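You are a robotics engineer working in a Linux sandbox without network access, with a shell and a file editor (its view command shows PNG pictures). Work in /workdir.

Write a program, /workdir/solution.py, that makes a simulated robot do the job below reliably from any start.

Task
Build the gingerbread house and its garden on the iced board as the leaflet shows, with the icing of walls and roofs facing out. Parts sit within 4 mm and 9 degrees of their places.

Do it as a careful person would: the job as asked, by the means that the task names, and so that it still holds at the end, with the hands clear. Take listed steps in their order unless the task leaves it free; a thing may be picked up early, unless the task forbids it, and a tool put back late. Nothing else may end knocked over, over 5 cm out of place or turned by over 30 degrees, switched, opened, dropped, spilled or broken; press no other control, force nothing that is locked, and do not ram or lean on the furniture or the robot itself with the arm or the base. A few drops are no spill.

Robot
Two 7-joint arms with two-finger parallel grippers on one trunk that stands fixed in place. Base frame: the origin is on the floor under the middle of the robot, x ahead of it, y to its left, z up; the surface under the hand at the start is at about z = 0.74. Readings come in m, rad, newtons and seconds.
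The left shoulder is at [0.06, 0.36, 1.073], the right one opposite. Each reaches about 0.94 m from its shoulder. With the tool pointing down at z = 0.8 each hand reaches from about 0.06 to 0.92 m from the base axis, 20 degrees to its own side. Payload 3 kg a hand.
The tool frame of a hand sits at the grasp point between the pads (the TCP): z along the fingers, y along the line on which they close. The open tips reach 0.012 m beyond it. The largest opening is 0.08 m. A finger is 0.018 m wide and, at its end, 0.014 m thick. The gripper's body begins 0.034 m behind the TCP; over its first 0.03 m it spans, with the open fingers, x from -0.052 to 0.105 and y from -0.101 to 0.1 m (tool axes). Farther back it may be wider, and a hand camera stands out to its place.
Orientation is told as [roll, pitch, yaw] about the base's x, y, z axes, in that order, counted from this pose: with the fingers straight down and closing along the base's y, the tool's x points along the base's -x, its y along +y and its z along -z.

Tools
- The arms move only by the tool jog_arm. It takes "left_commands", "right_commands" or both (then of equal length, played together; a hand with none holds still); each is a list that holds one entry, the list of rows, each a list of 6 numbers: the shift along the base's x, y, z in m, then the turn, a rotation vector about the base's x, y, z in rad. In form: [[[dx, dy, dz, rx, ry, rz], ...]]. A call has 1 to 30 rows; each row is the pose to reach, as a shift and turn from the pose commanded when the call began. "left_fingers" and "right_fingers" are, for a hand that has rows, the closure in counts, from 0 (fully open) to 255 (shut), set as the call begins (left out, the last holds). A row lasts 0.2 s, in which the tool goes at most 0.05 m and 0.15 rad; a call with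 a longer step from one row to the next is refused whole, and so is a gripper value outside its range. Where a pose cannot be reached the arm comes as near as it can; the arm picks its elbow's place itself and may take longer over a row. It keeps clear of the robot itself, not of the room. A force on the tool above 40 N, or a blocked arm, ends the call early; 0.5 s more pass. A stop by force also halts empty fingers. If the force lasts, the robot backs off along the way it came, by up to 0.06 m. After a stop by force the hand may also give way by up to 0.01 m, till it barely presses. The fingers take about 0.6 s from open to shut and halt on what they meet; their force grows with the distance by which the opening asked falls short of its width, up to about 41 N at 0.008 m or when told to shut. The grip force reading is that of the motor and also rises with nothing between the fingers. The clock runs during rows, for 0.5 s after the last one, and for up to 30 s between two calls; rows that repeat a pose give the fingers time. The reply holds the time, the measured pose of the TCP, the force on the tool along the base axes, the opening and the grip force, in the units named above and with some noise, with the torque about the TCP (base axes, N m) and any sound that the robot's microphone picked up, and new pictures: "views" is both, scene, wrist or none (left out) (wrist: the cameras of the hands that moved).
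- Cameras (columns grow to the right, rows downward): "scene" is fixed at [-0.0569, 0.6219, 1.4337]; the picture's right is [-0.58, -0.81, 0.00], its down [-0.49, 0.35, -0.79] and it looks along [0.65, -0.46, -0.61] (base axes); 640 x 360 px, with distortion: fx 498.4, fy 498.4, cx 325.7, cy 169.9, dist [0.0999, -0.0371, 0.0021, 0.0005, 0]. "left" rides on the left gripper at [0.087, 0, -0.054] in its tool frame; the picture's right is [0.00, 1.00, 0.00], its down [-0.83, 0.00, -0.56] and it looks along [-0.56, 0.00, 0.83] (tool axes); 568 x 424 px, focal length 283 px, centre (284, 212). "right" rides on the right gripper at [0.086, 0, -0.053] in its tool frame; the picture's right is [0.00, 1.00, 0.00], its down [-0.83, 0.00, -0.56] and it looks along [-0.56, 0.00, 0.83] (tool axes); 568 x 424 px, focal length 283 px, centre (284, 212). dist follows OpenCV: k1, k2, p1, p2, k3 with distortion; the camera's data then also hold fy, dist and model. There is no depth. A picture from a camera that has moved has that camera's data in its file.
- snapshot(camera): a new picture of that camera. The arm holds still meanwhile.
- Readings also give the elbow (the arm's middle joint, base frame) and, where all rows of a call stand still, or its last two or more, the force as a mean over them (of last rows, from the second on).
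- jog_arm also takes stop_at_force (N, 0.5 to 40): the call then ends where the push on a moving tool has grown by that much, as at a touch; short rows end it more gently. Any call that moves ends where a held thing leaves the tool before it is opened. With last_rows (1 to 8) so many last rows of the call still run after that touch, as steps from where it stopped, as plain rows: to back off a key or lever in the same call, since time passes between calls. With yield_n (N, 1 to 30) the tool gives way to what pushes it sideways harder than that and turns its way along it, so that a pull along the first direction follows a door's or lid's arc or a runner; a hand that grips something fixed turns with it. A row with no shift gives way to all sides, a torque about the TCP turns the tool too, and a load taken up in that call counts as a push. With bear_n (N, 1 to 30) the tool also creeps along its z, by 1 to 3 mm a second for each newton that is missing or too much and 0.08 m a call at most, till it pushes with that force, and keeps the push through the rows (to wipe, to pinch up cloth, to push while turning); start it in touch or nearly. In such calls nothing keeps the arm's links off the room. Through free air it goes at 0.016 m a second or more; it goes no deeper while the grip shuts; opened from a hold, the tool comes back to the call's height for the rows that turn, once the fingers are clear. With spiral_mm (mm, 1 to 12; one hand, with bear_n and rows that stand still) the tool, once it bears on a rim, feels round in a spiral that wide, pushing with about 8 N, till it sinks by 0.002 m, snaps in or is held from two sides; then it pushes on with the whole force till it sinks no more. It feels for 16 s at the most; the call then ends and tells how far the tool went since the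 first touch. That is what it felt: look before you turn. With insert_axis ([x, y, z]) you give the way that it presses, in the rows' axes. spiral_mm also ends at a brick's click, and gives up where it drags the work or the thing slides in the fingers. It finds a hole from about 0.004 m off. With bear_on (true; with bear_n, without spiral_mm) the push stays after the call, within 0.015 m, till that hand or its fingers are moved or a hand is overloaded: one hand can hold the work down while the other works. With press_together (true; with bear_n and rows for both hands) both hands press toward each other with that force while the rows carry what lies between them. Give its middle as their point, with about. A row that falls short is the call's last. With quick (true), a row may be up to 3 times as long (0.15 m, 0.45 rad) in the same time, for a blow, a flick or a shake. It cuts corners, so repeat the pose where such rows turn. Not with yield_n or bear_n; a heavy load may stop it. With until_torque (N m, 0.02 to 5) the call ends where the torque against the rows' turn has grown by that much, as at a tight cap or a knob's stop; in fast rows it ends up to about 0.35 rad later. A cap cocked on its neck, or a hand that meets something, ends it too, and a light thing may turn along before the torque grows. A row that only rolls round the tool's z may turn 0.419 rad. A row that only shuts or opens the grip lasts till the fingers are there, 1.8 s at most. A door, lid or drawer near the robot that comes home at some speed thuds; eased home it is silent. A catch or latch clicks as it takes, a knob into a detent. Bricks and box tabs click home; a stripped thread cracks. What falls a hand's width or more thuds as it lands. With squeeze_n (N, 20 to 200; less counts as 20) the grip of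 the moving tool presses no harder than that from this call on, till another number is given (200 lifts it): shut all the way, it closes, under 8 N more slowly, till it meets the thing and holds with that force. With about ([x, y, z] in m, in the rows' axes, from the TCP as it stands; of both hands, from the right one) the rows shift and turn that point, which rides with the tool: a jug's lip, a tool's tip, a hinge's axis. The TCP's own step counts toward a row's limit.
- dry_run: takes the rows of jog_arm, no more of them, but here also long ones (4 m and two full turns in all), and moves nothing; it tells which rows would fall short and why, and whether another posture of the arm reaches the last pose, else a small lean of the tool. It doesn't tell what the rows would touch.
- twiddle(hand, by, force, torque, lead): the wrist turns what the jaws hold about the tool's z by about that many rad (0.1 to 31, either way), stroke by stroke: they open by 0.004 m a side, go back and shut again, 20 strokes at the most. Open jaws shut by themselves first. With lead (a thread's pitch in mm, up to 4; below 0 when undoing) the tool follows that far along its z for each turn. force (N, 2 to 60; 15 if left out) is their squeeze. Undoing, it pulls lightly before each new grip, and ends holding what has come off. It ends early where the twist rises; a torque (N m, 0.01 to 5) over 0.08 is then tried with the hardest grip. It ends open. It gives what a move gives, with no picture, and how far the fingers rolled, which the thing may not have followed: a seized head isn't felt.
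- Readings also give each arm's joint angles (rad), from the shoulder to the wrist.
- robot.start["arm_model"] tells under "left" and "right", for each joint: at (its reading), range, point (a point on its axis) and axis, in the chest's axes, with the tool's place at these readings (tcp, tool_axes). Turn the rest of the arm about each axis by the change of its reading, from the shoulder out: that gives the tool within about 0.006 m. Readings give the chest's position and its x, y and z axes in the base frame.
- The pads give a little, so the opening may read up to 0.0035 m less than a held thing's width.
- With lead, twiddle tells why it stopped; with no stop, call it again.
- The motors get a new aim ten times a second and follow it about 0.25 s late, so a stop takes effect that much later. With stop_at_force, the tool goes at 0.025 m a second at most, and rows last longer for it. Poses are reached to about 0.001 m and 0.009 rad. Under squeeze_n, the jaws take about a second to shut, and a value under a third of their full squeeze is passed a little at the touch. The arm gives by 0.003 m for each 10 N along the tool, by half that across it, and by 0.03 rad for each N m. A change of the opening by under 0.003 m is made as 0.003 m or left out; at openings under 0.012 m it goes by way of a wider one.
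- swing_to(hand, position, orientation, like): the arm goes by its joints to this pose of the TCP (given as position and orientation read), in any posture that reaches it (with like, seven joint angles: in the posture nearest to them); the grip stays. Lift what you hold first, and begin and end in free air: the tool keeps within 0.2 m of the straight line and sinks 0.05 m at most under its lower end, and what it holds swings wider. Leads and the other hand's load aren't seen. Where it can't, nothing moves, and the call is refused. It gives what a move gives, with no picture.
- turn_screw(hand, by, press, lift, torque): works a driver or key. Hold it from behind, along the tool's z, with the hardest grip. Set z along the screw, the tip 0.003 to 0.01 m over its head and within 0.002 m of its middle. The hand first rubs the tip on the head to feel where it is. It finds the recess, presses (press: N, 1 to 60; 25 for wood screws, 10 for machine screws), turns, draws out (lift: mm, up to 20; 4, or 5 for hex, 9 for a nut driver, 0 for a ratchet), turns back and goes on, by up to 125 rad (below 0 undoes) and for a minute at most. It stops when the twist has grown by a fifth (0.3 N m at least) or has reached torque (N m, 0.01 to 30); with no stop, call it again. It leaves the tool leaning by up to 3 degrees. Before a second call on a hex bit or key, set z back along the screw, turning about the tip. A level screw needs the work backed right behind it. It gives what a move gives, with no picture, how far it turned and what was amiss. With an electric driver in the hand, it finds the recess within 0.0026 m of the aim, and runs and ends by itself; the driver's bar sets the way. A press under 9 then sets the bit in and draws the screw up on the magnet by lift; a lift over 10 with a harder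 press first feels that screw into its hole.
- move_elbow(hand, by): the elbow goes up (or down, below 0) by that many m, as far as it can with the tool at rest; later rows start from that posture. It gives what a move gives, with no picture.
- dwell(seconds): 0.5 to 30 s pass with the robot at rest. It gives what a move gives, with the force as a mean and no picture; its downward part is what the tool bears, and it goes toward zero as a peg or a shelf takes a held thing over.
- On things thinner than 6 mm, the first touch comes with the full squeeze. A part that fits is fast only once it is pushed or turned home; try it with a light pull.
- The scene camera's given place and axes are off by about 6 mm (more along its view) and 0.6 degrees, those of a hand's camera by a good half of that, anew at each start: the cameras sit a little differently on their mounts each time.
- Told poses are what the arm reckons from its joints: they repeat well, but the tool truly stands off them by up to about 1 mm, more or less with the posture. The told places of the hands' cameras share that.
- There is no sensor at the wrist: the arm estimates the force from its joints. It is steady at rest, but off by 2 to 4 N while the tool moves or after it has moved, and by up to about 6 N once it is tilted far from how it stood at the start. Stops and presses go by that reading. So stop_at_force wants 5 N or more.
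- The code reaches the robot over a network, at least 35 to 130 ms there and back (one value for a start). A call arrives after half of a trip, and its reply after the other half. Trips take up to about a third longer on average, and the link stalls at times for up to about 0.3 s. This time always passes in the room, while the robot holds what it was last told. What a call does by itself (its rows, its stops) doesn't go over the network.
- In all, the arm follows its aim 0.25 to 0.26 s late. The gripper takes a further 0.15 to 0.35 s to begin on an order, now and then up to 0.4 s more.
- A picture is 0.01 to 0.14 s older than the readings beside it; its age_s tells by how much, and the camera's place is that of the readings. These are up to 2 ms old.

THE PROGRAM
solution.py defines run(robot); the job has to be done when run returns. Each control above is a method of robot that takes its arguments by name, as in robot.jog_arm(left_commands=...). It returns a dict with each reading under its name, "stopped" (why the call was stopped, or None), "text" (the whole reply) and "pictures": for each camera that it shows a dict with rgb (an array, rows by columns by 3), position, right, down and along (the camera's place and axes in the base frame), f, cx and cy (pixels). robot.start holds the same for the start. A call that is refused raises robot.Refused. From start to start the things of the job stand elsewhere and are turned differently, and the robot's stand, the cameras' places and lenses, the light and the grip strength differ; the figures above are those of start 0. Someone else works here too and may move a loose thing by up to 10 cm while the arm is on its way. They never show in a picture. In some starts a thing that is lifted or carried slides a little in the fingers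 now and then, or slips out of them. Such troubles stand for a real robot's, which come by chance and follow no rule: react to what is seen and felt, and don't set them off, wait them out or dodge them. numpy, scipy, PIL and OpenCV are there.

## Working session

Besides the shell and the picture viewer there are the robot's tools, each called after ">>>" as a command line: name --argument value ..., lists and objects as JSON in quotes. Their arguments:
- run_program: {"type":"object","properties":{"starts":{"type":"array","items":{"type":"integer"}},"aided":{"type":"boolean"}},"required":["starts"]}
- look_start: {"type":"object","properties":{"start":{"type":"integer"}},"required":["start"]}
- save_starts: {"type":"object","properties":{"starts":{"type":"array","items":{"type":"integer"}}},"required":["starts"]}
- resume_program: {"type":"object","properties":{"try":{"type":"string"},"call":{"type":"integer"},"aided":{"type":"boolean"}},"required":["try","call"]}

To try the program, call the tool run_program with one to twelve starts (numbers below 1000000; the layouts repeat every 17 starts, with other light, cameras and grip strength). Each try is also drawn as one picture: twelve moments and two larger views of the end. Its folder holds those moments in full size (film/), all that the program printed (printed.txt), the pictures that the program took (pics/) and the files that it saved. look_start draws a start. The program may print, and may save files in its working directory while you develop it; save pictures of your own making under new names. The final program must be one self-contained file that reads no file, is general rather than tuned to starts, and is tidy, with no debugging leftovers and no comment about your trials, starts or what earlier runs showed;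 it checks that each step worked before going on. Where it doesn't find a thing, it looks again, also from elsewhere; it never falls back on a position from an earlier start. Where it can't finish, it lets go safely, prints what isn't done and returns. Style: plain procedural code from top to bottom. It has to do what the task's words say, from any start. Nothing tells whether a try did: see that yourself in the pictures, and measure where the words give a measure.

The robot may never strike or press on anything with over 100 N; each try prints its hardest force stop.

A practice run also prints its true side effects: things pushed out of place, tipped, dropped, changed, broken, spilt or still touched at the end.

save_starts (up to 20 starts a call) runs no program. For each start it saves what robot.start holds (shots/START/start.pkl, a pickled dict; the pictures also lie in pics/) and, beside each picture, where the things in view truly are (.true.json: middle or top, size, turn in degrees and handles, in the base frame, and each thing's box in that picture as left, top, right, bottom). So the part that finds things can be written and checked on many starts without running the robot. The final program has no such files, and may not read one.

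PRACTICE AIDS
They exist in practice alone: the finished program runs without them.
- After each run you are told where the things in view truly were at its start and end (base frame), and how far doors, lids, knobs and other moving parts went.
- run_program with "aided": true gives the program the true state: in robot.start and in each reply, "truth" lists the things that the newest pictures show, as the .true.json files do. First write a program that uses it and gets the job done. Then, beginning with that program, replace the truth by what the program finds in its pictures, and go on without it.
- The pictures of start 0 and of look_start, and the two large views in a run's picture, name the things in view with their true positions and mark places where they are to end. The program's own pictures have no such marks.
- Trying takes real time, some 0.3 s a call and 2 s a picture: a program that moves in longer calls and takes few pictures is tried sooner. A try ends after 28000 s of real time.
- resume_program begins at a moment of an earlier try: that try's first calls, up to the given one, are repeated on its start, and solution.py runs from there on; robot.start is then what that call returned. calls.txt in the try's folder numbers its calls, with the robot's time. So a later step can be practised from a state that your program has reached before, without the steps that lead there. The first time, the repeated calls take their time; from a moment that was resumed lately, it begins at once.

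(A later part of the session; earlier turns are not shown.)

```bash
cd /workdir && ls && wc -l src/*.py && cat t75.py && cat src/b_kit.py
```

```text
bak
build.py
cfg.py
dev.py
e1.py
e10.py
e11.py
e12.py
e13.py
e14.py
e15.py
e16.py
e17.py
e18.py
e19.py
e2.py
e20.py
e21.py
e22.py
e23.py
e3.py
e4.py
e5.py
e6.py
e7.py
e8.py
e9.py
ed.py
found0.pkl
found14.pkl
found3.pkl
found7.pkl
found9.pkl
geo.py
kd.py
ks.py
lg.sh
lib0.py
lint.py
m1.py
m2.py
m3.py
m4.py
o1
o1.txt
o2
o2.txt
pics
rev_014_start0.pkl
rev_018_start104.pkl
runs
shots
sol_keep.py
solution.py
src
start0
t1.py
t10.py
t11.py
t12.py
t2.py
t20.py
t21.pkl
t21.py
t22.py
t23.py
t24.py
t25.py
t26.py
t27.py
t28.py
t29.py
t3.py
t30.py
t31.py
t32.py
t33.py
t34.py
t35.py
t36.py
t37.py
t38.py
t4.py
t40.py
t41.py
t42.py
t43.py
t44.py
t45.py
t46.py
t47.py
t48.py
t49.py
t5.py
t50.py
t51.py
t52.py
t53.py
t54.py
t55.py
t56.py
t57.py
t58.py
t59.py
t6.py
t60.py
t61.py
t62.py
t63.py
t64.py
t65.py
t66.py
t7.py
t70.py
t71.py
t72.py
t73.py
t74.py
t75.py
t8.py
t9.py
t_cal.py
t_col.py
tail_log.py
tail_resume.py
tail_survey.py
tt.py
v1.py
v2.py
x_crush.py
x_dry.py
x_gab.py
x_ho.py
x_lift.py
   290 src/a_geometry.py
   164 src/b_kit.py
   208 src/c_vision.py
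   405 src/d_arm.py
   209 src/e_board.py
   293 src/f_search.py
   433 src/g_plan.py
   124 src/h_corner.py
   180 src/i_track.py
   369 src/j_work.py
   178 src/z_main.py
  2853 total
from dev import *
from collections import Counter
for k,sh in SHAPES.items():
    t=time.time();G=grips_of(sh)
    c=Counter((round(g.width*1e3,1),round((free_opening(sh,g.grip,g.width,SPARE)-g.width)*1e3),round((free_opening(sh,g.grip,g.width,RELEASE)-g.width)*1e3)) for g in G)
    print(k,len(G),dict(c),f'{time.time()-t:.1f}s')
for k in ('window gable','door gable'):
  for g in grips_of(SHAPES[k]):
    if g.width>0.01 and g.grip[1,2]>0.5 and g.grip[:3,1].sum()>0 and abs(g.grip[2,1])>.9: print(k,round(g.width*1e3,1),(g.grip[:3,3]*1e3).round(1),g.grip[:3,2].round(2),round(g.cost,2))
# ---------------------------------------------------------------------------------------------------
# The kit. A plate's frame lies in the middle of its lower edge: x along it, z up, the icing toward -y.
# The board's frame lies in the middle of its iced top: x toward the house, y toward the tall fir.
# ---------------------------------------------------------------------------------------------------

BOARD_HEIGHT = 22 * MM
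SLOT_DEPTH = 8 * MM
HOUSE_X = 40
ABOUT_FACE = turn(z=np.pi)
ICING_UP = turn(x=-90 * DEG)
DOOR_SLOT = shift(-27.1 * MM, 5 * MM) @ turn(z=35 * DEG)


def board_shape():
    def ring(points):
        return [(x, -y) for x, y in points]

    rounded = [(sx * (98 + 12 * np.cos(a)), sy * (133 + 12 * np.sin(a)))
               for sx, sy in ((1, 1), (-1, 1), (-1, -1), (1, -1))
               for a in np.linspace(0, np.pi / 2, 5)[::sx * sy]]
    door = carry(DOOR_SLOT, np.array([(x, y, 0) for x, y in rectangle(-13.5, 13.5, -4, 4)]) * MM)[:, :2] / MM
    holes = [ring(door)]
    for s in (1, -1):
        holes += [ring(rectangle(HOUSE_X - 59, HOUSE_X + 59, s * 29, s * 37)),
                  ring(rectangle(HOUSE_X - 4, HOUSE_X + 4, s * 92, s * 124)),
                  ring(rectangle(-94, -86, s * 55, s * 131)),
                  polygon(10.6, 8, -58, s * 30), polygon(10.6, 8, -92, s * 30)]
    return make_shape([prism([rounded] + holes, -8, 0, "white", LYING), block(-116, 116, -151, 151, -22, -8)], 2 * MM)


def across(*points):
    """Pinches from the left edge to the right edge at these points (x, z) of the right edge."""
    return [((-x, 0, z), (x, 0, z)) for x, z in points]


def both_sides(*pinches):
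    """Pinches in a plate's plane, each from a point (x, z) to another, and their mirror images."""
    return list({((s * x0, 0, z0), (s * x1, 0, z1)) for x0, z0, x1, z1 in pinches for s in (1, -1)})


def plate(half, pinches, colour="brown", holes=(), twins=(), **traits):
    """A plate. Pinches are pairs of points on its rim for the fingers, and twins are poses that serve as well."""
    return make_shape([prism([mirrored(half)] + list(holes), -3, 3, colour)], colour=colour, plate=True,
                      pinches=sorted(pinches), twins=[np.eye(4), *twins], rests=[ICING_UP, ICING_UP @ ABOUT_FACE], **traits)


def arch(radius, z):
    return [(radius * np.sin(a), z + radius * np.cos(a)) for a in np.linspace(0, np.pi / 2, 5)]


def notch(x, z, depth):
    """An 8 mm notch at x in an edge at height z, with its bevelled mouth, walked toward +x."""
    mouth = z + 1.5 * np.sign(depth)
    return [(x - 5.5, z), (x - 4, mouth), (x - 4, z + depth), (x + 4, z + depth), (x + 4, mouth), (x + 5.5, z)]


def gable(foot, pinches, holes=()):
    """A gable is too wide for the hand. Lying flat, it is pinched with one finger in its doorway or window."""
    upper = [(47, 0), (47, 41.5), (63.5, 57.8), (59.2, 62.1), (57.2, 61.8), (50.2, 57.3), (4.5, 103), (4, 101),
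             (4, 93), (0, 93)]
    return plate(foot + notch(33, 0, 33.5) + upper, both_sides(*pinches), holes=holes)


def fir_tip(tiers, top, cut):
    return plate([(0, cut)] + notch(0, 0, cut)[3:] + [(15, 0)] + tiers + [top, (0, top[1])],
                 across(*tiers[1::2]), "green", twins=[ABOUT_FACE], pointed=True)


def fir_foot(tiers, prong, cut):
    raised = [(x, z + 8) for x, z in tiers]
    return plate([(0, 0), (15, 0)] + raised + [prong] + notch(0, prong[1], cut - prong[1])[:2:-1] + [(0, cut)],
                 across((15, 8), *raised[1::2]), "green", twins=[ABOUT_FACE], pointed=True)


def gumdrop(colour):
    ring = [polygon(8.6, 20)]
    return make_shape([prism(ring, 0, 18, colour, LYING), prism(ring, 18, 24.4, colour, LYING, 0.63)],
                      colour=colour, plate=False, pinches=across((8.6, 8), (8.6, 14), (8.6, 18)),
                      twins=[turn(z=angle * DEG) for angle in range(0, 360, 18)], rests=[np.eye(4)])


def roof():
    """A roof is taken by the knob on its iced side, with the fingertips a little over the icing."""
    knob = [((10.5 * np.cos(a), -13, 31 + 10.5 * np.sin(a)), (-10.5 * np.cos(a), -13, 31 - 10.5 * np.sin(a)))
            for a in np.arange(0, 180, 30) * DEG]
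    return make_shape([block(-62.5, 62.5, -3, 3, 0, 62, "brown"), prism([polygon(10.5, 20, 0, 31)], -17, -3, "white")],
                      colour="brown", plate=False, pinches=knob + both_sides((0, 0, 0, 62), (25, 0, 25, 62)),
                      twins=[np.eye(4), shift(z=62 * MM) @ turn(y=np.pi)], rests=[ICING_UP], icing=2 * MM)


def chimney():
    """The chimney is soft: a full squeeze would dent it."""
    body = prism([mirrored([(0, 9)] + notch(0, 0, 9)[3:] + [(13, 0), (13, 36), (0, 36)])], -11, 11, "brown")
    pinches = across((13, 10), (13, 19), (13.7, 36.5))
    pinches += [((0, -y, z), (0, y, z)) for y, z in ((11, 19), (11.7, 36.5))] + [((0, 0, 0), (0, 0, 39.7))]
    return make_shape([body, block(-13.7, 13.7, -11.7, 11.7, 36, 39.7, "white")], colour="brown", plate=False,
                      pinches=pinches, twins=[np.eye(4), ABOUT_FACE], rests=[np.eye(4)], soft=True)


def rack_shape(x0, x1):
    rails = [block(x0, x1, -10, -4, 0, 12, "brown"), block(x0, x1, 4, 10, 0, 12, "brown")]
    return make_shape(rails + [block(x0, x1, -4, 4, 0, 4, "brown")], 2 * MM)


TALL_TIERS = [(15, 14.5), (29, 14.5), (16, 38.5), (24, 38.5), (13, 62.5), (18.5, 62.5)]
SHORT_TIERS = [(15, 10.5), (25, 10.5), (14, 28), (20.7, 28), (11.5, 44.5), (16, 44.5)]
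BOARD = board_shape()
LEAFLET = make_shape([block(-210, 210, 0, 3, 0, 297, "any")], 3 * MM)
LEAFLET_LEAN = turn(z=-90 * DEG) @ turn(x=-30 * DEG)
LEAFLET_BOUND = shift(0.13, 0, -BOARD_HEIGHT) @ LEAFLET_LEAN    # the leaflet stands no nearer to the board than this
UNSEEN_HEIGHT = 0.11                                            # nothing else on the table is taller than this
SHAPES = {
    "side wall": plate([(0, 0), (58, 0), (58, 74)] + notch(43, 74, -33.5)[::-1] + [(0, 74)],
                       both_sides((0, 0, 0, 74), (14, 0, 14, 74), (28, 0, 28, 74), (52, 0, 52, 74)),
                       holes=[rectangle(8, 26, 32, 52.5), rectangle(-26, -8, 32, 52.5)]),
    "door gable": gable(arch(13, 30) + [(13, 0)], [(13, 18, 47, 18), (13, 28, 47, 28), (0, 39.4, 0, 103)]),
    "window gable": gable([(0, 0)], [(0, 0, 0, 51.3), (0, 68.7, 0, 103)], [polygon(10.3, 12, 0, 60)]),
    "door": plate([(0, 0), (12.5, 0)] + arch(12.5, 37.2)[::-1],
                  across(*[(12.5, z) for z in (5, 10, 20, 32, 36.5)]) + both_sides((0, 0, 0, 49.7)), "red",
                  twins=[ABOUT_FACE]),
    "roof": roof(),
    "ridge": plate([(0, 0)] + notch(43, 0, 8) + [(60, 0), (60, 38), (14.5, 38), (12.5, 33), (0, 33)],
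                   both_sides((0, 0, 0, 33), (25, 0, 25, 38), (52, 0, 52, 38)), twins=[ABOUT_FACE]),
    "chimney": chimney(),
    "tall fir foot": fir_foot(TALL_TIERS, (8.5, 87), 43.5),
    "short fir foot": fir_foot(SHORT_TIERS, (8.5, 65), 33),
    "tall fir tip": fir_tip(TALL_TIERS, (2, 92), 37),
    "short fir tip": fir_tip(SHORT_TIERS, (2, 66), 26),
    "red gumdrop": gumdrop("red"),
    "yellow gumdrop": gumdrop("yellow"),
    "fence": plate([(0, 0), (37, 0), (37, 33), (30, 40), (23, 33), (23, 24), (17, 24), (17, 33), (10, 40), (3, 33),
                    (3, 24), (0, 24)], both_sides((10, 0, 10, 40), (30, 0, 30, 40)) + across((37, 12), (37, 24)),
                   twins=[ABOUT_FACE]),
}


def step(name, kind, place, heading, rise, rests_on=(), lean=0, covers=()):
    """A step of the leaflet: a part's place on the board, and from how high it has to come straight down."""
    pose = shift(*np.array(place) * MM) @ turn(z=heading * DEG) @ turn(x=lean * DEG)
    return dict(name=name, kind=kind, pose=pose, rise=rise * MM, rests_on=rests_on, needs={*rests_on, *covers})


WALLS, GABLES = ("left wall", "right wall"), ("front gable", "rear gable")
STEPS = [
    step("left wall", "side wall", (HOUSE_X, 33, -8), 180, 8),
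    step("right wall", "side wall", (HOUSE_X, -33, -8), 0, 8),
    step("rear gable", "window gable", (HOUSE_X + 43, 0, 0), 90, 66, WALLS),
    step("front gable", "door gable", (HOUSE_X - 43, 0, 0), -90, 66, WALLS),
    step("door", "door", (-27.1, 5, -8), 35, 8),
    step("left roof", "roof", (HOUSE_X, 52, 59.3), 180, 8, GABLES, -45),
    step("right roof", "roof", (HOUSE_X, -52, 59.3), 0, 8, GABLES, -45),
    step("ridge", "ridge", (HOUSE_X, 0, 84.2), 0, 22, GABLES),
    step("chimney", "chimney", (HOUSE_X, 0, 108.3), 90, 15, ("ridge",), covers=("left roof", "right roof")),
    step("tall fir foot", "tall fir foot", (HOUSE_X, 108, -8), -90, 8),
    step("short fir foot", "short fir foot", (HOUSE_X, -108, -8), -90, 8),
    step("tall fir tip", "tall fir tip", (HOUSE_X, 108, 0), 0, 79, ("tall fir foot",)),
    step("short fir tip", "short fir tip", (HOUSE_X, -108, 0), 0, 57, ("short fir foot",)),
    step("left red gumdrop", "red gumdrop", (-58, 30, -8), 0, 8),
    step("right red gumdrop", "red gumdrop", (-58, -30, -8), 0, 8),
    step("left yellow gumdrop", "yellow gumdrop", (-92, 30, -8), 0, 8),
    step("right yellow gumdrop", "yellow gumdrop", (-92, -30, -8), 0, 8),
    step("left fence", "fence", (-90, 93, -8), -90, 8),
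    step("right fence", "fence", (-90, -93, -8), -90, 8),
]
```

```bash
cd /workdir && cat src/g_plan.py
```

```text
# ---------------------------------------------------------------------------------------------------
# Choosing grips. A grip is the tool's pose in the part's frame. A stop is a pose of the part in which
# it is taken up or let go. A hold is a hand with a grip, at a stop.
# ---------------------------------------------------------------------------------------------------

STAND_OFF = 55 * MM               # how far back along the fingers a hand waits and looks before it grips
SPARE = 12 * MM                   # how much wider than the part the fingers open to take it
RELEASE = 7 * MM                  # and to let it go
SNUG = 5 * MM                     # but no more than this with one finger in a hole
HOVER = 20 * MM                   # how far a carried part stays above the height from which it goes straight down
AWKWARD = 6                       # the cost from which a part is rather set down and taken anew
PAD = np.stack(np.meshgrid(np.linspace(-8, 8, 7), 0, np.linspace(-5, 10, 7)), -1).reshape(-1, 3) * MM


def tool_frames(closing):
    """The tool's rotations that close along this line, one for each way of coming at it."""
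    first = unit(np.cross(closing, (0, 1, 0) if abs(closing[1]) < 0.9 else (1, 0, 0)))
    for angle in np.arange(0, 360, 15) * DEG:
        z = np.cos(angle) * first + np.sin(angle) * np.cross(closing, first)
        for y in (closing, -closing):
            yield np.c_[np.cross(y, z), y, z]


def face_grips(shape):
    """Grips on a plate's two faces, with their widths and costs."""
    solid = shape["solids"][0]
    for rotation in tool_frames(np.array([0.0, 1.0, 0.0])):
        local = (shape["skin"] - shape["middle"]) @ rotation
        for side in np.arange(-7, 8) * 9 * MM:
            strip = local[np.abs(local[:, 0] - side) < 6 * MM, 2]
            for depth in (2, 7, 13, 20) if len(strip) else ():
                grip = frame(rotation, shape["middle"] + rotation @ (side, 0, strip.min() + depth * MM))
                cover = np.mean(outline_distance(solid, carry(grip, PAD)) < 0)
                if cover > 0.4:
                    yield grip, 6 * MM, 1.5 * (1 - cover) ** 2 + 0.025 * max(13 - depth, 0) + 25 * abs(grip[0, 3])


def pinch_grips(shape):
    """Grips on the shape's pinches, with their widths and costs."""
    for a, b in np.array(shape["pinches"]) * MM:
        on_rim = abs(a[1]) < MM and shape["box"][1, 1] < 4 * MM
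        for rotation in tool_frames(unit(b - a)):
            depths = [(0, 3), (0, -1), (0, -4.5)] + [(0, -3)] * ("pointed" in shape) + [(-5, -5), (5, -5)] * (not on_rim)
            if on_rim and abs(rotation[1, 2]) > 0.6:
                slant = rotation[1, 0] * np.sign(rotation[1, 2])
                lowest = 10.5 * abs(rotation[1, 2]) + 9 * abs(slant)
                for side in {-aside * np.sign(slant) * (abs(slant) > 0.1) for aside in (6, 9 if abs(slant) > 0.6 else 6)}:
                    depths.append((side, (2.1 - lowest - side * slant) / abs(rotation[1, 2])))
            for side, depth in depths:
                grip = frame(rotation, (a + b) / 2 + rotation @ (side, 0, depth) * MM)
                lever = np.linalg.norm(np.cross((a + b) / 2 - shape["middle"], rotation[:, 1]))
                cost = 0.8 * on_rim + 0.07 * (3 - depth) + 0.05 * abs(side) + (60 if is_round(shape) else 6) * lever
                yield grip, np.linalg.norm(b - a), cost + 0.4 * ("pointed" in shape and depth < -4)


def pad_inset(points):
    """How far points in the tool's frame lie inside the outline of the pads."""
    return np.minimum(9 * MM - np.abs(points[:, 0]), 8.25 * MM - np.abs(points[:, 2] - 2.5 * MM))


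def only_pads_touch(shape, grip, width):
    """Whether the hand can come into this grip, and touches the shape there with its pads only.

    The links behind the pads press much harder. So a soft shape has to be widest where the pads lie on it."""
    local = carry(inverse(grip), shape["skin"])
    between = local[(np.abs(local[:, 0]) < 14 * MM) & (local[:, 2] < 13 * MM), 1]
    if "soft" in shape and (np.abs(between) > width / 2 + 0.2 * MM).any():
        return False
    own, deeper = gather(-1, [(shape["skin"], 0)]), grip @ shift(z=1.2 * MM + shape.get("icing", 0))
    return (boxes_clearance(own, deeper, hand_boxes(width + 2 * MM), MM) > 0.25 * MM
            and boxes_clearance(own, grip @ shift(z=-12 * MM), hand_boxes(width + SPARE), 2 * MM) > MM)


def free_opening(shape, grip, width, spare):
    """How wide the fingers open around a grip: by that spare, unless the back of one would meet the part."""
    own = gather(-1, [(shape["skin"], 0)])
    wide, snug = [boxes_clearance(own, grip, hand_boxes(width + each), MM) for each in (spare, SNUG)]
    return min(width + (SNUG if wide < snug - 0.3 * MM else spare), FULL_OPENING)


def grips_of(shape):
    """All grips in which the shape sits squarely between the pads."""
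    if "grips" not in shape:
        options = list(pinch_grips(shape)) + (list(face_grips(shape)) if shape["plate"] else [])
        shape["grips"] = [SimpleNamespace(grip=grip, width=width, cost=cost)
                          for grip, width, cost in options if only_pads_touch(shape, grip, width)]
    return shape["grips"]


def make_stop(rest, rise, spare, cost=0, up=UP, drag=(0, 0, 0), fall=0, lean=0):
    """A stop. A part may be let go a little over the pose in which it comes to rest, and leaning."""
    return SimpleNamespace(pose=shifted(rest, fall * UP) @ turn(x=lean), rest=rest, rise=rise, up=up,
                           lift=(rise + HOVER) * up, spare=spare, cost=cost, drag=drag)


def source_stops(job, part):
    """The poses in which the resting part can be taken. An upright plate may be tipped a little by the fingers."""
    pose, shape = part["pose"], part["shape"]
    rise = max([10 * MM] + [each["rise"] for each in STEPS if each["kind"] == part["kind"]
                            and np.linalg.norm((job.board["pose"] @ each["pose"] - pose)[:2, 3]) < 0.03])
    if is_round(shape):
        pose = pose @ turn(z=np.arctan2(-pose[2, 0], pose[2, 1]))
        return [make_stop(pose @ twin, rise, SPARE) for twin in shape["twins"]]
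    if not (shape["plate"] and pose[2, 2] > 0.93 and pose[2, 3] < job.table + BOARD_HEIGHT - 4 * MM):
        return [make_stop(pose, rise, SPARE)]
    lean = np.arctan2(pose[2, 1], pose[2, 2])
    stops = []
    for angle in np.array([0, -5, 5, -9, 9]) * DEG:
        tipped, change = pose @ turn(x=angle - lean), abs(angle - lean)
        spare = SPARE + 2 * change * shape["box"][1, 2]
        stops.append(make_stop(tipped, rise, spare, 0.1 * abs(angle) / DEG + 0.02 * change / DEG, tipped[:3, 2]))
    return stops


def dragged_stops(job, part, around):
    """The poses to which a closing finger can slide a part that lies free, and in which it is then taken."""
    shape, stops = part["shape"], []
    lines = np.unique(np.round([unit(np.subtract(b, a)) for a, b in shape["pinches"]], 3), axis=0)
    for stop in source_stops(job, part) if not is_racked(job, part) else ():
        for line in [line for line in lines @ stop.pose[:3, :3].T if abs(line[2]) < 0.1]:
            for length in np.array([-24, -12, 12, 24]) * MM:
                drag = length * unit(line * (1, 1, 0))
                pose = shifted(stop.pose, drag)
                if boxes_clearance(around, shifted(pose, 2 * MM * UP), shape["box"][None]) > 1 * MM:
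                    stops.append(make_stop(pose, stop.rise, SPARE + 2 * abs(length), 50 * abs(length), drag=drag))
    return stops


def goal_stops(shape, goal, rise):
    """The poses in which the part may be let go at its goal. A gumdrop may fall the last bit into its hole."""
    falls = (0, 2.5 * MM, 5 * MM) if is_round(shape) else (0,)
    return [make_stop(goal @ twin, rise - fall, RELEASE, 100 * fall + (k > 0 and shape["plate"]), fall=fall)
            for k, twin in enumerate(shape["twins"]) for fall in falls]


def table_spots(job, count):
    """Random places on the table, to both sides of the board."""
    spots = job.random.uniform((-0.14, 0.18, -BOARD_HEIGHT), (0.05, 0.45, -BOARD_HEIGHT), (count, 3))
    spots[::2, 1] *= -1
    return carry(job.board["pose"], spots)


def half_foot(shape):
    return shape["corners"][shape["corners"][:, 2] < 8 * MM, 0].max()


def groove_stops(shape, grooves, around, cost):
    """Free places where a plate can stand in a groove. A groove is a pose on its floor, and its ends along x."""
    foot, poses = half_foot(shape), []
    for pose, (low, high) in grooves:
        count = np.ceil((high - low - 2 * foot) / 0.03 - 0.01).astype(int) + 1 if high - low > 2 * foot - 0.1 * MM else 0
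        poses += [pose @ shift(x=along) @ facing for along in np.linspace(low + foot, high - foot, count)
                  for facing in (np.eye(4), ABOUT_FACE)]
    body = shape["box"][None] + ((0, 0, 10 * MM), (0, 0, 0))
    return [make_stop(pose, SLOT_DEPTH, RELEASE, cost) for pose in poses
            if boxes_clearance(without_floor(around), pose, body) > 1.5 * MM]


def slot_stops(job, part, around):
    """The board's free slots in which a plate can stand for a moment, within reach of both hands."""
    slots = [(job.board["pose"] @ step["pose"], half_foot(SHAPES[step["kind"]]) * np.array([-1, 1]))
             for step in STEPS if SHAPES[step["kind"]]["plate"] and not step["rests_on"]]
    return groove_stops(part["shape"], slots, around, 2) if part["shape"]["plate"] else []


def table_stops(job, shape, around):
    """Free places on the table where the shape can lie.

    A gumdrop that was taken lying can't be turned quite upright there. It is let go leaning, and rights itself."""
    poses = np.array([shift(*spot) @ turn(z=job.random.uniform(-np.pi, np.pi)) @ rest @ shift(*-shape["middle"])
                      for rest in shape["rests"] for spot in table_spots(job, 120)])
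    poses[:, 2, 3] += job.table - lowest_corner(shape, poses)
    costs = [crowding(around, pose, shape) for pose in poses]
    releases = [(0, 0)] + [(3.2 * MM, lean * DEG) for lean in (-20, 20) if is_round(shape)]
    return [make_stop(poses[k], 0, RELEASE, costs[k] + 400 * fall, fall=fall, lean=lean)
            for k in np.argsort(costs)[:40 * len(shape["rests"])] if costs[k] < 0.75 for fall, lean in releases]


def waiting_stops(job, part, around):
    """Free places off the board where the part can wait: in the racks for a plate, else on the table."""
    if not part["shape"]["plate"]:
        return table_stops(job, part["shape"], around)
    racks = [(rack["pose"] @ shift(z=RACK_FLOOR), rack["shape"]["box"][:, 0] + (5 * MM, -5 * MM))
             for rack in job.fixtures[2:]]
    return groove_stops(part["shape"], racks, around, 0)


def other_stops(job, part):
    """The places where the part can wait, but for the one where it is."""
    return [stop for stop in waiting_stops(job, part, surroundings(job, [part]))
            if (np.array(gap_between(stop.rest, part["pose"])) > (0.03, 0.5)).any()]


def crowding(around, pose, shape):
    """From 0, for a shape in the open, to 1, for one that touches something."""
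    return 1 - boxes_clearance(without_floor(around), pose, shape["box"][None], 60 * MM) / (60 * MM)


def without_floor(around):
    return SimpleNamespace(**{**vars(around), "table": -1})


def room_taken(job, hold, shape):
    """Points with margins that mark the room which a hold needs for its hand, its arm and its part."""
    arm, stop = job.arms[hold.hand], hold.stop
    tool = stop.pose @ hold.grip
    tools = np.array([tool, shifted(tool, stop.lift), tool @ shift(z=-STAND_OFF)])
    balls = link_balls(arm, solve_joints(arm, tools, np.tile(hold.joints, (3, 1)))[0])
    groups = [group for pose in tools for group in hand_points(pose, hold.width + stop.spare)]
    return groups + [(carry(shifted(stop.pose, stop.lift), shape["skin"]), 15 * MM), (balls.reshape(-1, 3), LINK_RADIUS)]


def near(around, point, radius):
    keep = np.linalg.norm(around.points - point, axis=1) < radius + around.margins
    keep[0] = True
    return SimpleNamespace(points=around.points[keep], margins=around.margins[keep], table=around.table, slabs=around.slabs)


def stop_clearance(around, tool, width, stop):
    """The hand's clearance where it takes or leaves a part: on its way in and out, and while it lifts the part."""
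    wide, shut = hand_boxes(width + stop.spare), hand_boxes(width)
    tests = [(tool @ shift(z=-back), wide) for back in (0, 12 * MM, 30 * MM, STAND_OFF)]
    tests += [(tool, hand_boxes(width + spare)) for spare in np.arange(SPARE, stop.spare - SPARE, 2 * SPARE)]
    tests += [(shifted(tool, stop.lift * share), shut) for share in (0.25, 0.6, 1)]
    least = np.inf
    for pose, boxes in tests:
        least = min(least, boxes_clearance(around, pose, boxes, 8 * MM))
        if least < -MM:
            break
    return least


def holds_at(job, hand, grips, stops, around, needed=0.6 * MM):
    """For each of the grips that serves at one of the stops, the best such hold, under the grip's number."""
    if not grips or not stops:
        return {}
    tools = (np.array([stop.pose for stop in stops])[:, None] @ np.array([each.grip for each in grips])).reshape(-1, 4, 4)
    at, number = np.divmod(np.arange(len(tools)), len(grips))
    corners = placed_points(tools, box_corners(hand_boxes(0)))
    askew = np.linalg.norm(np.cross(np.array([stop.drag for stop in stops])[at], tools[:, :3, 1]), axis=1)
    opening = np.array([each.width for each in grips])[number] + np.array([stop.spare for stop in stops])[at]
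    keep = np.flatnonzero((tools[:, 2, 2] < 0.1) & (corners[..., 2] > floor_height(job, corners) + needed).all(1)
                          & (askew < 2 * MM) & (opening < FULL_OPENING + SPARE / 2))
    cost, joints = np.full(len(tools), np.inf), np.zeros((len(tools), 7))
    joints[keep], strain = solve_joints(job.arms[hand], tools[keep])
    cost[keep] = np.array([stop.cost for stop in stops])[at[keep]] + 0.6 * strain + 0.7 * (1 + tools[keep, 2, 2])
    for moved in (tools @ shift(z=-STAND_OFF), shifted(tools, np.array([stop.lift for stop in stops])[at])):
        keep = np.flatnonzero(np.isfinite(cost))
        cost[keep] += 0.1 * solve_joints(job.arms[hand], moved[keep], joints[keep])[1]
    cost += setbacks_at(job, hand, tools, 15 * MM)
    zones = [near(around, stop.pose[:3, 3], 0.35) for stop in stops]
    balls = link_balls(job.arms[hand], joints)
    holds, tried = {}, np.zeros(len(grips), int)
    for k in np.argsort(cost)[:np.isfinite(cost).sum()]:
        g, stop = number[k], stops[at[k]]
        if g in holds and (cost[k] + grips[g].cost > holds[g].cost or tried[g] > 4):
            continue
        gap = stop_clearance(zones[at[k]], tools[k], grips[g].width, stop)
        if gap > needed and links_clearance(zones[at[k]], balls[k]) > 5 * MM:
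            tried[g] += 1
            total = cost[k] + grips[g].cost + 1.5 * (1 - gap / (8 * MM)) ** 3 + 1.5 * max(1 - gap / (2.5 * MM), 0)
            if g not in holds or total < holds[g].cost:
                holds[g] = SimpleNamespace(hand=hand, grip=grips[g].grip, width=grips[g].width, cost=total, stop=stop,
                                           joints=joints[k], gap=gap)
    return holds


def all_holds(job, grips, stops, around):
    return [hold for hand in HANDS for hold in holds_at(job, hand, grips, stops, around).values()]


def first_holds(job, part, around):
    """The holds in which the resting part can be taken, but for those that have failed time and again."""
    def usable(stops):
        return [hold for hold in all_holds(job, grips_of(part["shape"]), stops, around)
                if setbacks_at(job, hold.hand, (hold.stop.pose @ hold.grip)[None], 15 * MM) < 3]

    return usable(source_stops(job, part)) or usable(dragged_stops(job, part, around))


def hands_fit_together(giver, taker):
    """Whether both hands have room on the part, also while the one comes and the other goes."""
    if giver.grip[:3, 2] @ taker.grip[:3, 2] > 0.6:
        return False
    for still, moving in ((giver, taker), (taker, giver)):
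        around = gather(-1, hand_points(still.grip, still.width + SPARE))
        boxes = hand_boxes(moving.width + SPARE)
        for back, needed in ((0, 3 * MM), (0.02, 3 * MM), (STAND_OFF, HANDS_APART + 3 * MM)):
            if boxes_clearance(around, moving.grip @ shift(z=-back), boxes, needed) < needed:
                return False
    return True


def find_meeting(job, part, giver, taker, around):
    """A pose of the part, low over a free place, at which it can pass from one hold to the other."""
    if not hands_fit_together(giver, taker):
        return None
    shape, count = part["shape"], 6000
    poses = np.tile(np.eye(4), (count, 1, 1))
    poses[:, :3, :3] = Rotation.from_quat(job.random.normal(size=(count, 4))).as_matrix()
    spots = carry(job.board["pose"], job.random.uniform((-0.11, -0.32, 0.04), (0, 0.32, 0.24), (count, 3)))
    poses = shifted(poses, spots) @ shift(*-shape["middle"])
    fingers = {hold.hand: (poses @ hold.grip)[:, :3, 2] for hold in (giver, taker)}
    left, right = fingers["left"], fingers["right"]
    keep = (np.maximum(left[:, 2], right[:, 2]) < 0.25) & (left[:, 1] < right[:, 1])
    poses, spots = poses[keep], spots[keep]
    standing = around.points[around.points[:, 2] > job.table + BOARD_HEIGHT + 4 * MM][::20]
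    crowd = np.exp(-np.sum((spots[:, None, :2] - standing[:, :2]) ** 2, 2) / 0.07 ** 2).max(1, initial=0)
    cost, balls = 4 * (spots[:, 2] - job.table) + crowd, {}
    for hold in (giver, taker):
        joints, strain = solve_joints(job.arms[hold.hand], poses @ hold.grip)
        cost += strain + 0.3 * (1 + fingers[hold.hand][keep, 2])
        cost += 0.3 * solve_joints(job.arms[hold.hand], poses @ hold.grip @ shift(z=-STAND_OFF), joints)[1]
        balls[hold.hand] = link_balls(job.arms[hold.hand], joints)
    for k in np.argsort(cost)[:min(np.isfinite(cost).sum(), 60)]:
        gaps = [boxes_clearance(around, poses[k], shape["box"][None])]
        for hold, other in ((giver, taker), (taker, giver)):
            tool = poses[k] @ hold.grip
            arm = gather(job.table, [(balls[other.hand][k], LINK_RADIUS + 20 * MM)])
            for zone in (around, arm):
                gaps += [boxes_clearance(zone, tool @ shift(z=-back), hand_boxes(FULL_OPENING)) for back in (0, STAND_OFF)]
                gaps.append(links_clearance(zone, balls[hold.hand][k]))
        if min(gaps) > 20 * MM:
            return poses[k]
    return None


def varied(holds, count):
    """For each hand, that many of its cheapest holds. Those that differ clearly from cheaper ones come first."""
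    kept = []
    for hand in HANDS:
        unlike, alike = [], []
        for hold in sorted((hold for hold in holds if hold.hand == hand), key=lambda each: each.cost):
            twin = any((np.abs(other.grip - hold.grip)[:3] < (0.3, 0.3, 0.3, 14 * MM)).all() for other in unlike[:count])
            (alike if twin else unlike).append(hold)
        kept += (unlike + alike)[:count]
    return kept


def carrying(job, starts, stops, around, needed=0.6 * MM):
    """The cheapest plan in which one of the holds takes the part to one of the stops, or None."""
    plans = []
    for hand in HANDS:
        own = [hold for hold in starts if hold.hand == hand]
        for number, last in holds_at(job, hand, own, stops, around, needed).items():
            plans.append(SimpleNamespace(first=own[number], last=last, cost=last.cost))
    return min(plans, key=lambda plan: plan.cost, default=None)


def by_way_of_a_rest(job, part, starts, ends, rests, around, most=np.inf, needed=2 * MM):
    """The cheapest plan that sets the part down where a last hold can take it up at less than that cost, or None."""
    plans = []
    for stop in rests:
        plan = carrying(job, starts, [stop], around)
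        again = plan and carrying(job, ends, source_stops(job, dict(part, pose=stop.rest)), around, needed)
        if again and again.cost < most:
            plans.append((plan.cost + again.cost, plan))
    return min(plans, key=lambda pair: pair[0])[1] if plans else None


def by_passing(job, part, starts, ends, around):
    """The cheapest plan that passes the part from one of the first holds to one of the last, or None."""
    pairs = sorted(((a, b) for a in starts for b in ends if a.hand != b.hand), key=lambda pair: pair[0].cost + pair[1].cost)
    for giver, taker in pairs:
        meeting = find_meeting(job, part, giver, taker, around)
        if meeting is not None:
            return SimpleNamespace(first=giver, last=None, taker=taker, meeting=meeting)
    return None


def by_passing_twice(job, part, starts, ends, around):
    """A plan that passes the part to a hold from which it can be passed back to one of the last holds, or None."""
    for hand in HANDS:
        givers, takers = [[hold for hold in holds if hold.hand == hand][:12] for holds in (starts, ends)]
        between = [SimpleNamespace(hand=OTHER[hand], **vars(each)) for each in grips_of(part["shape"])]
        for middle in varied(between, 200) if givers and takers else ():
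            if (any(hands_fit_together(giver, middle) for giver in givers)
                    and by_passing(job, part, [middle], takers, around)):
                plan = by_passing(job, part, givers, [middle], around)
                if plan:
                    return plan
    return None


def find_plan(job, part, stops, without=()):
    """The next leg of the part's way to one of the stops: a first hold, and a last hold or a meeting of the hands."""
    around = surroundings(job, [part, *without])
    grips = grips_of(part["shape"])
    starts = [SimpleNamespace(hand=hand, grip=inverse(job.in_hand[hand]), width=job.width[hand], cost=0)
              for hand in HANDS if job.held[hand] is part]
    needed = -0.5 * MM if starts else 0.6 * MM
    starts = starts or first_holds(job, part, around)
    direct = carrying(job, starts, stops, around, needed)
    if not starts or not stops or (direct and direct.cost < AWKWARD):
        return direct
    ends = varied(all_holds(job, grips, stops, around), 40)
    starts, rests = varied(starts, 25), waiting_stops(job, part, around) + slot_stops(job, part, around)
    return (by_way_of_a_rest(job, part, starts, ends, rests, around, direct.cost - 1 if direct else np.inf) or direct
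            or by_passing(job, part, starts, ends, around) or by_passing_twice(job, part, starts, ends, around))


def turning_plan(job, part):
    """A plan that lays a plate down anew, turned so that it can be passed to a hand that stands it in a rack, or None."""
    shape, around = part["shape"], surroundings(job, [part])
    if not shape["plate"]:
        return None
    grips, rests = grips_of(shape), table_stops(job, shape, around)
    takers = varied(all_holds(job, grips, waiting_stops(job, part, around), around), 40)
    givers = [hold for hold in all_holds(job, grips, rests, around) if by_passing(job, part, [hold], takers, around)]
    return by_way_of_a_rest(job, part, varied(first_holds(job, part, around), 25), givers, rests, around, needed=0.6 * MM)


def clearing_plan(job, part, stops, spare):
    """Where spare parts are in the part's way: one of them, and a plan that sets it aside. Else None twice."""
    places = np.array([middle_of(part)] + [stop.pose[:3, 3] for stop in stops[:1]])
    others = sorted(((np.linalg.norm(places - middle_of(other), axis=1).min(), k) for k, other in enumerate(spare)
                     if other is not part))
    others = [spare[k] for distance, k in others[:5] if distance < 0.25]
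    for count in range(1, len(others) + 1):
        plan = find_plan(job, part, stops, others[:count])
        if plan is None:
            continue
        room = [group for hold in (plan.first, plan.last) if hasattr(hold, "stop")
                for group in room_taken(job, hold, part["shape"])]
        room = gather(-1, room)
        gaps = [boxes_clearance(room, other["pose"], other["shape"]["box"][None]) for other in others[:count]]
        for other in [others[k] for k in np.argsort(gaps, kind="stable")]:
            aside = [stop for stop in other_stops(job, other)
                     if boxes_clearance(room, stop.pose, other["shape"]["box"][None]) > 10 * MM]
            plan = find_plan(job, other, aside)
            if plan:
                return other, plan
    return None, None
```

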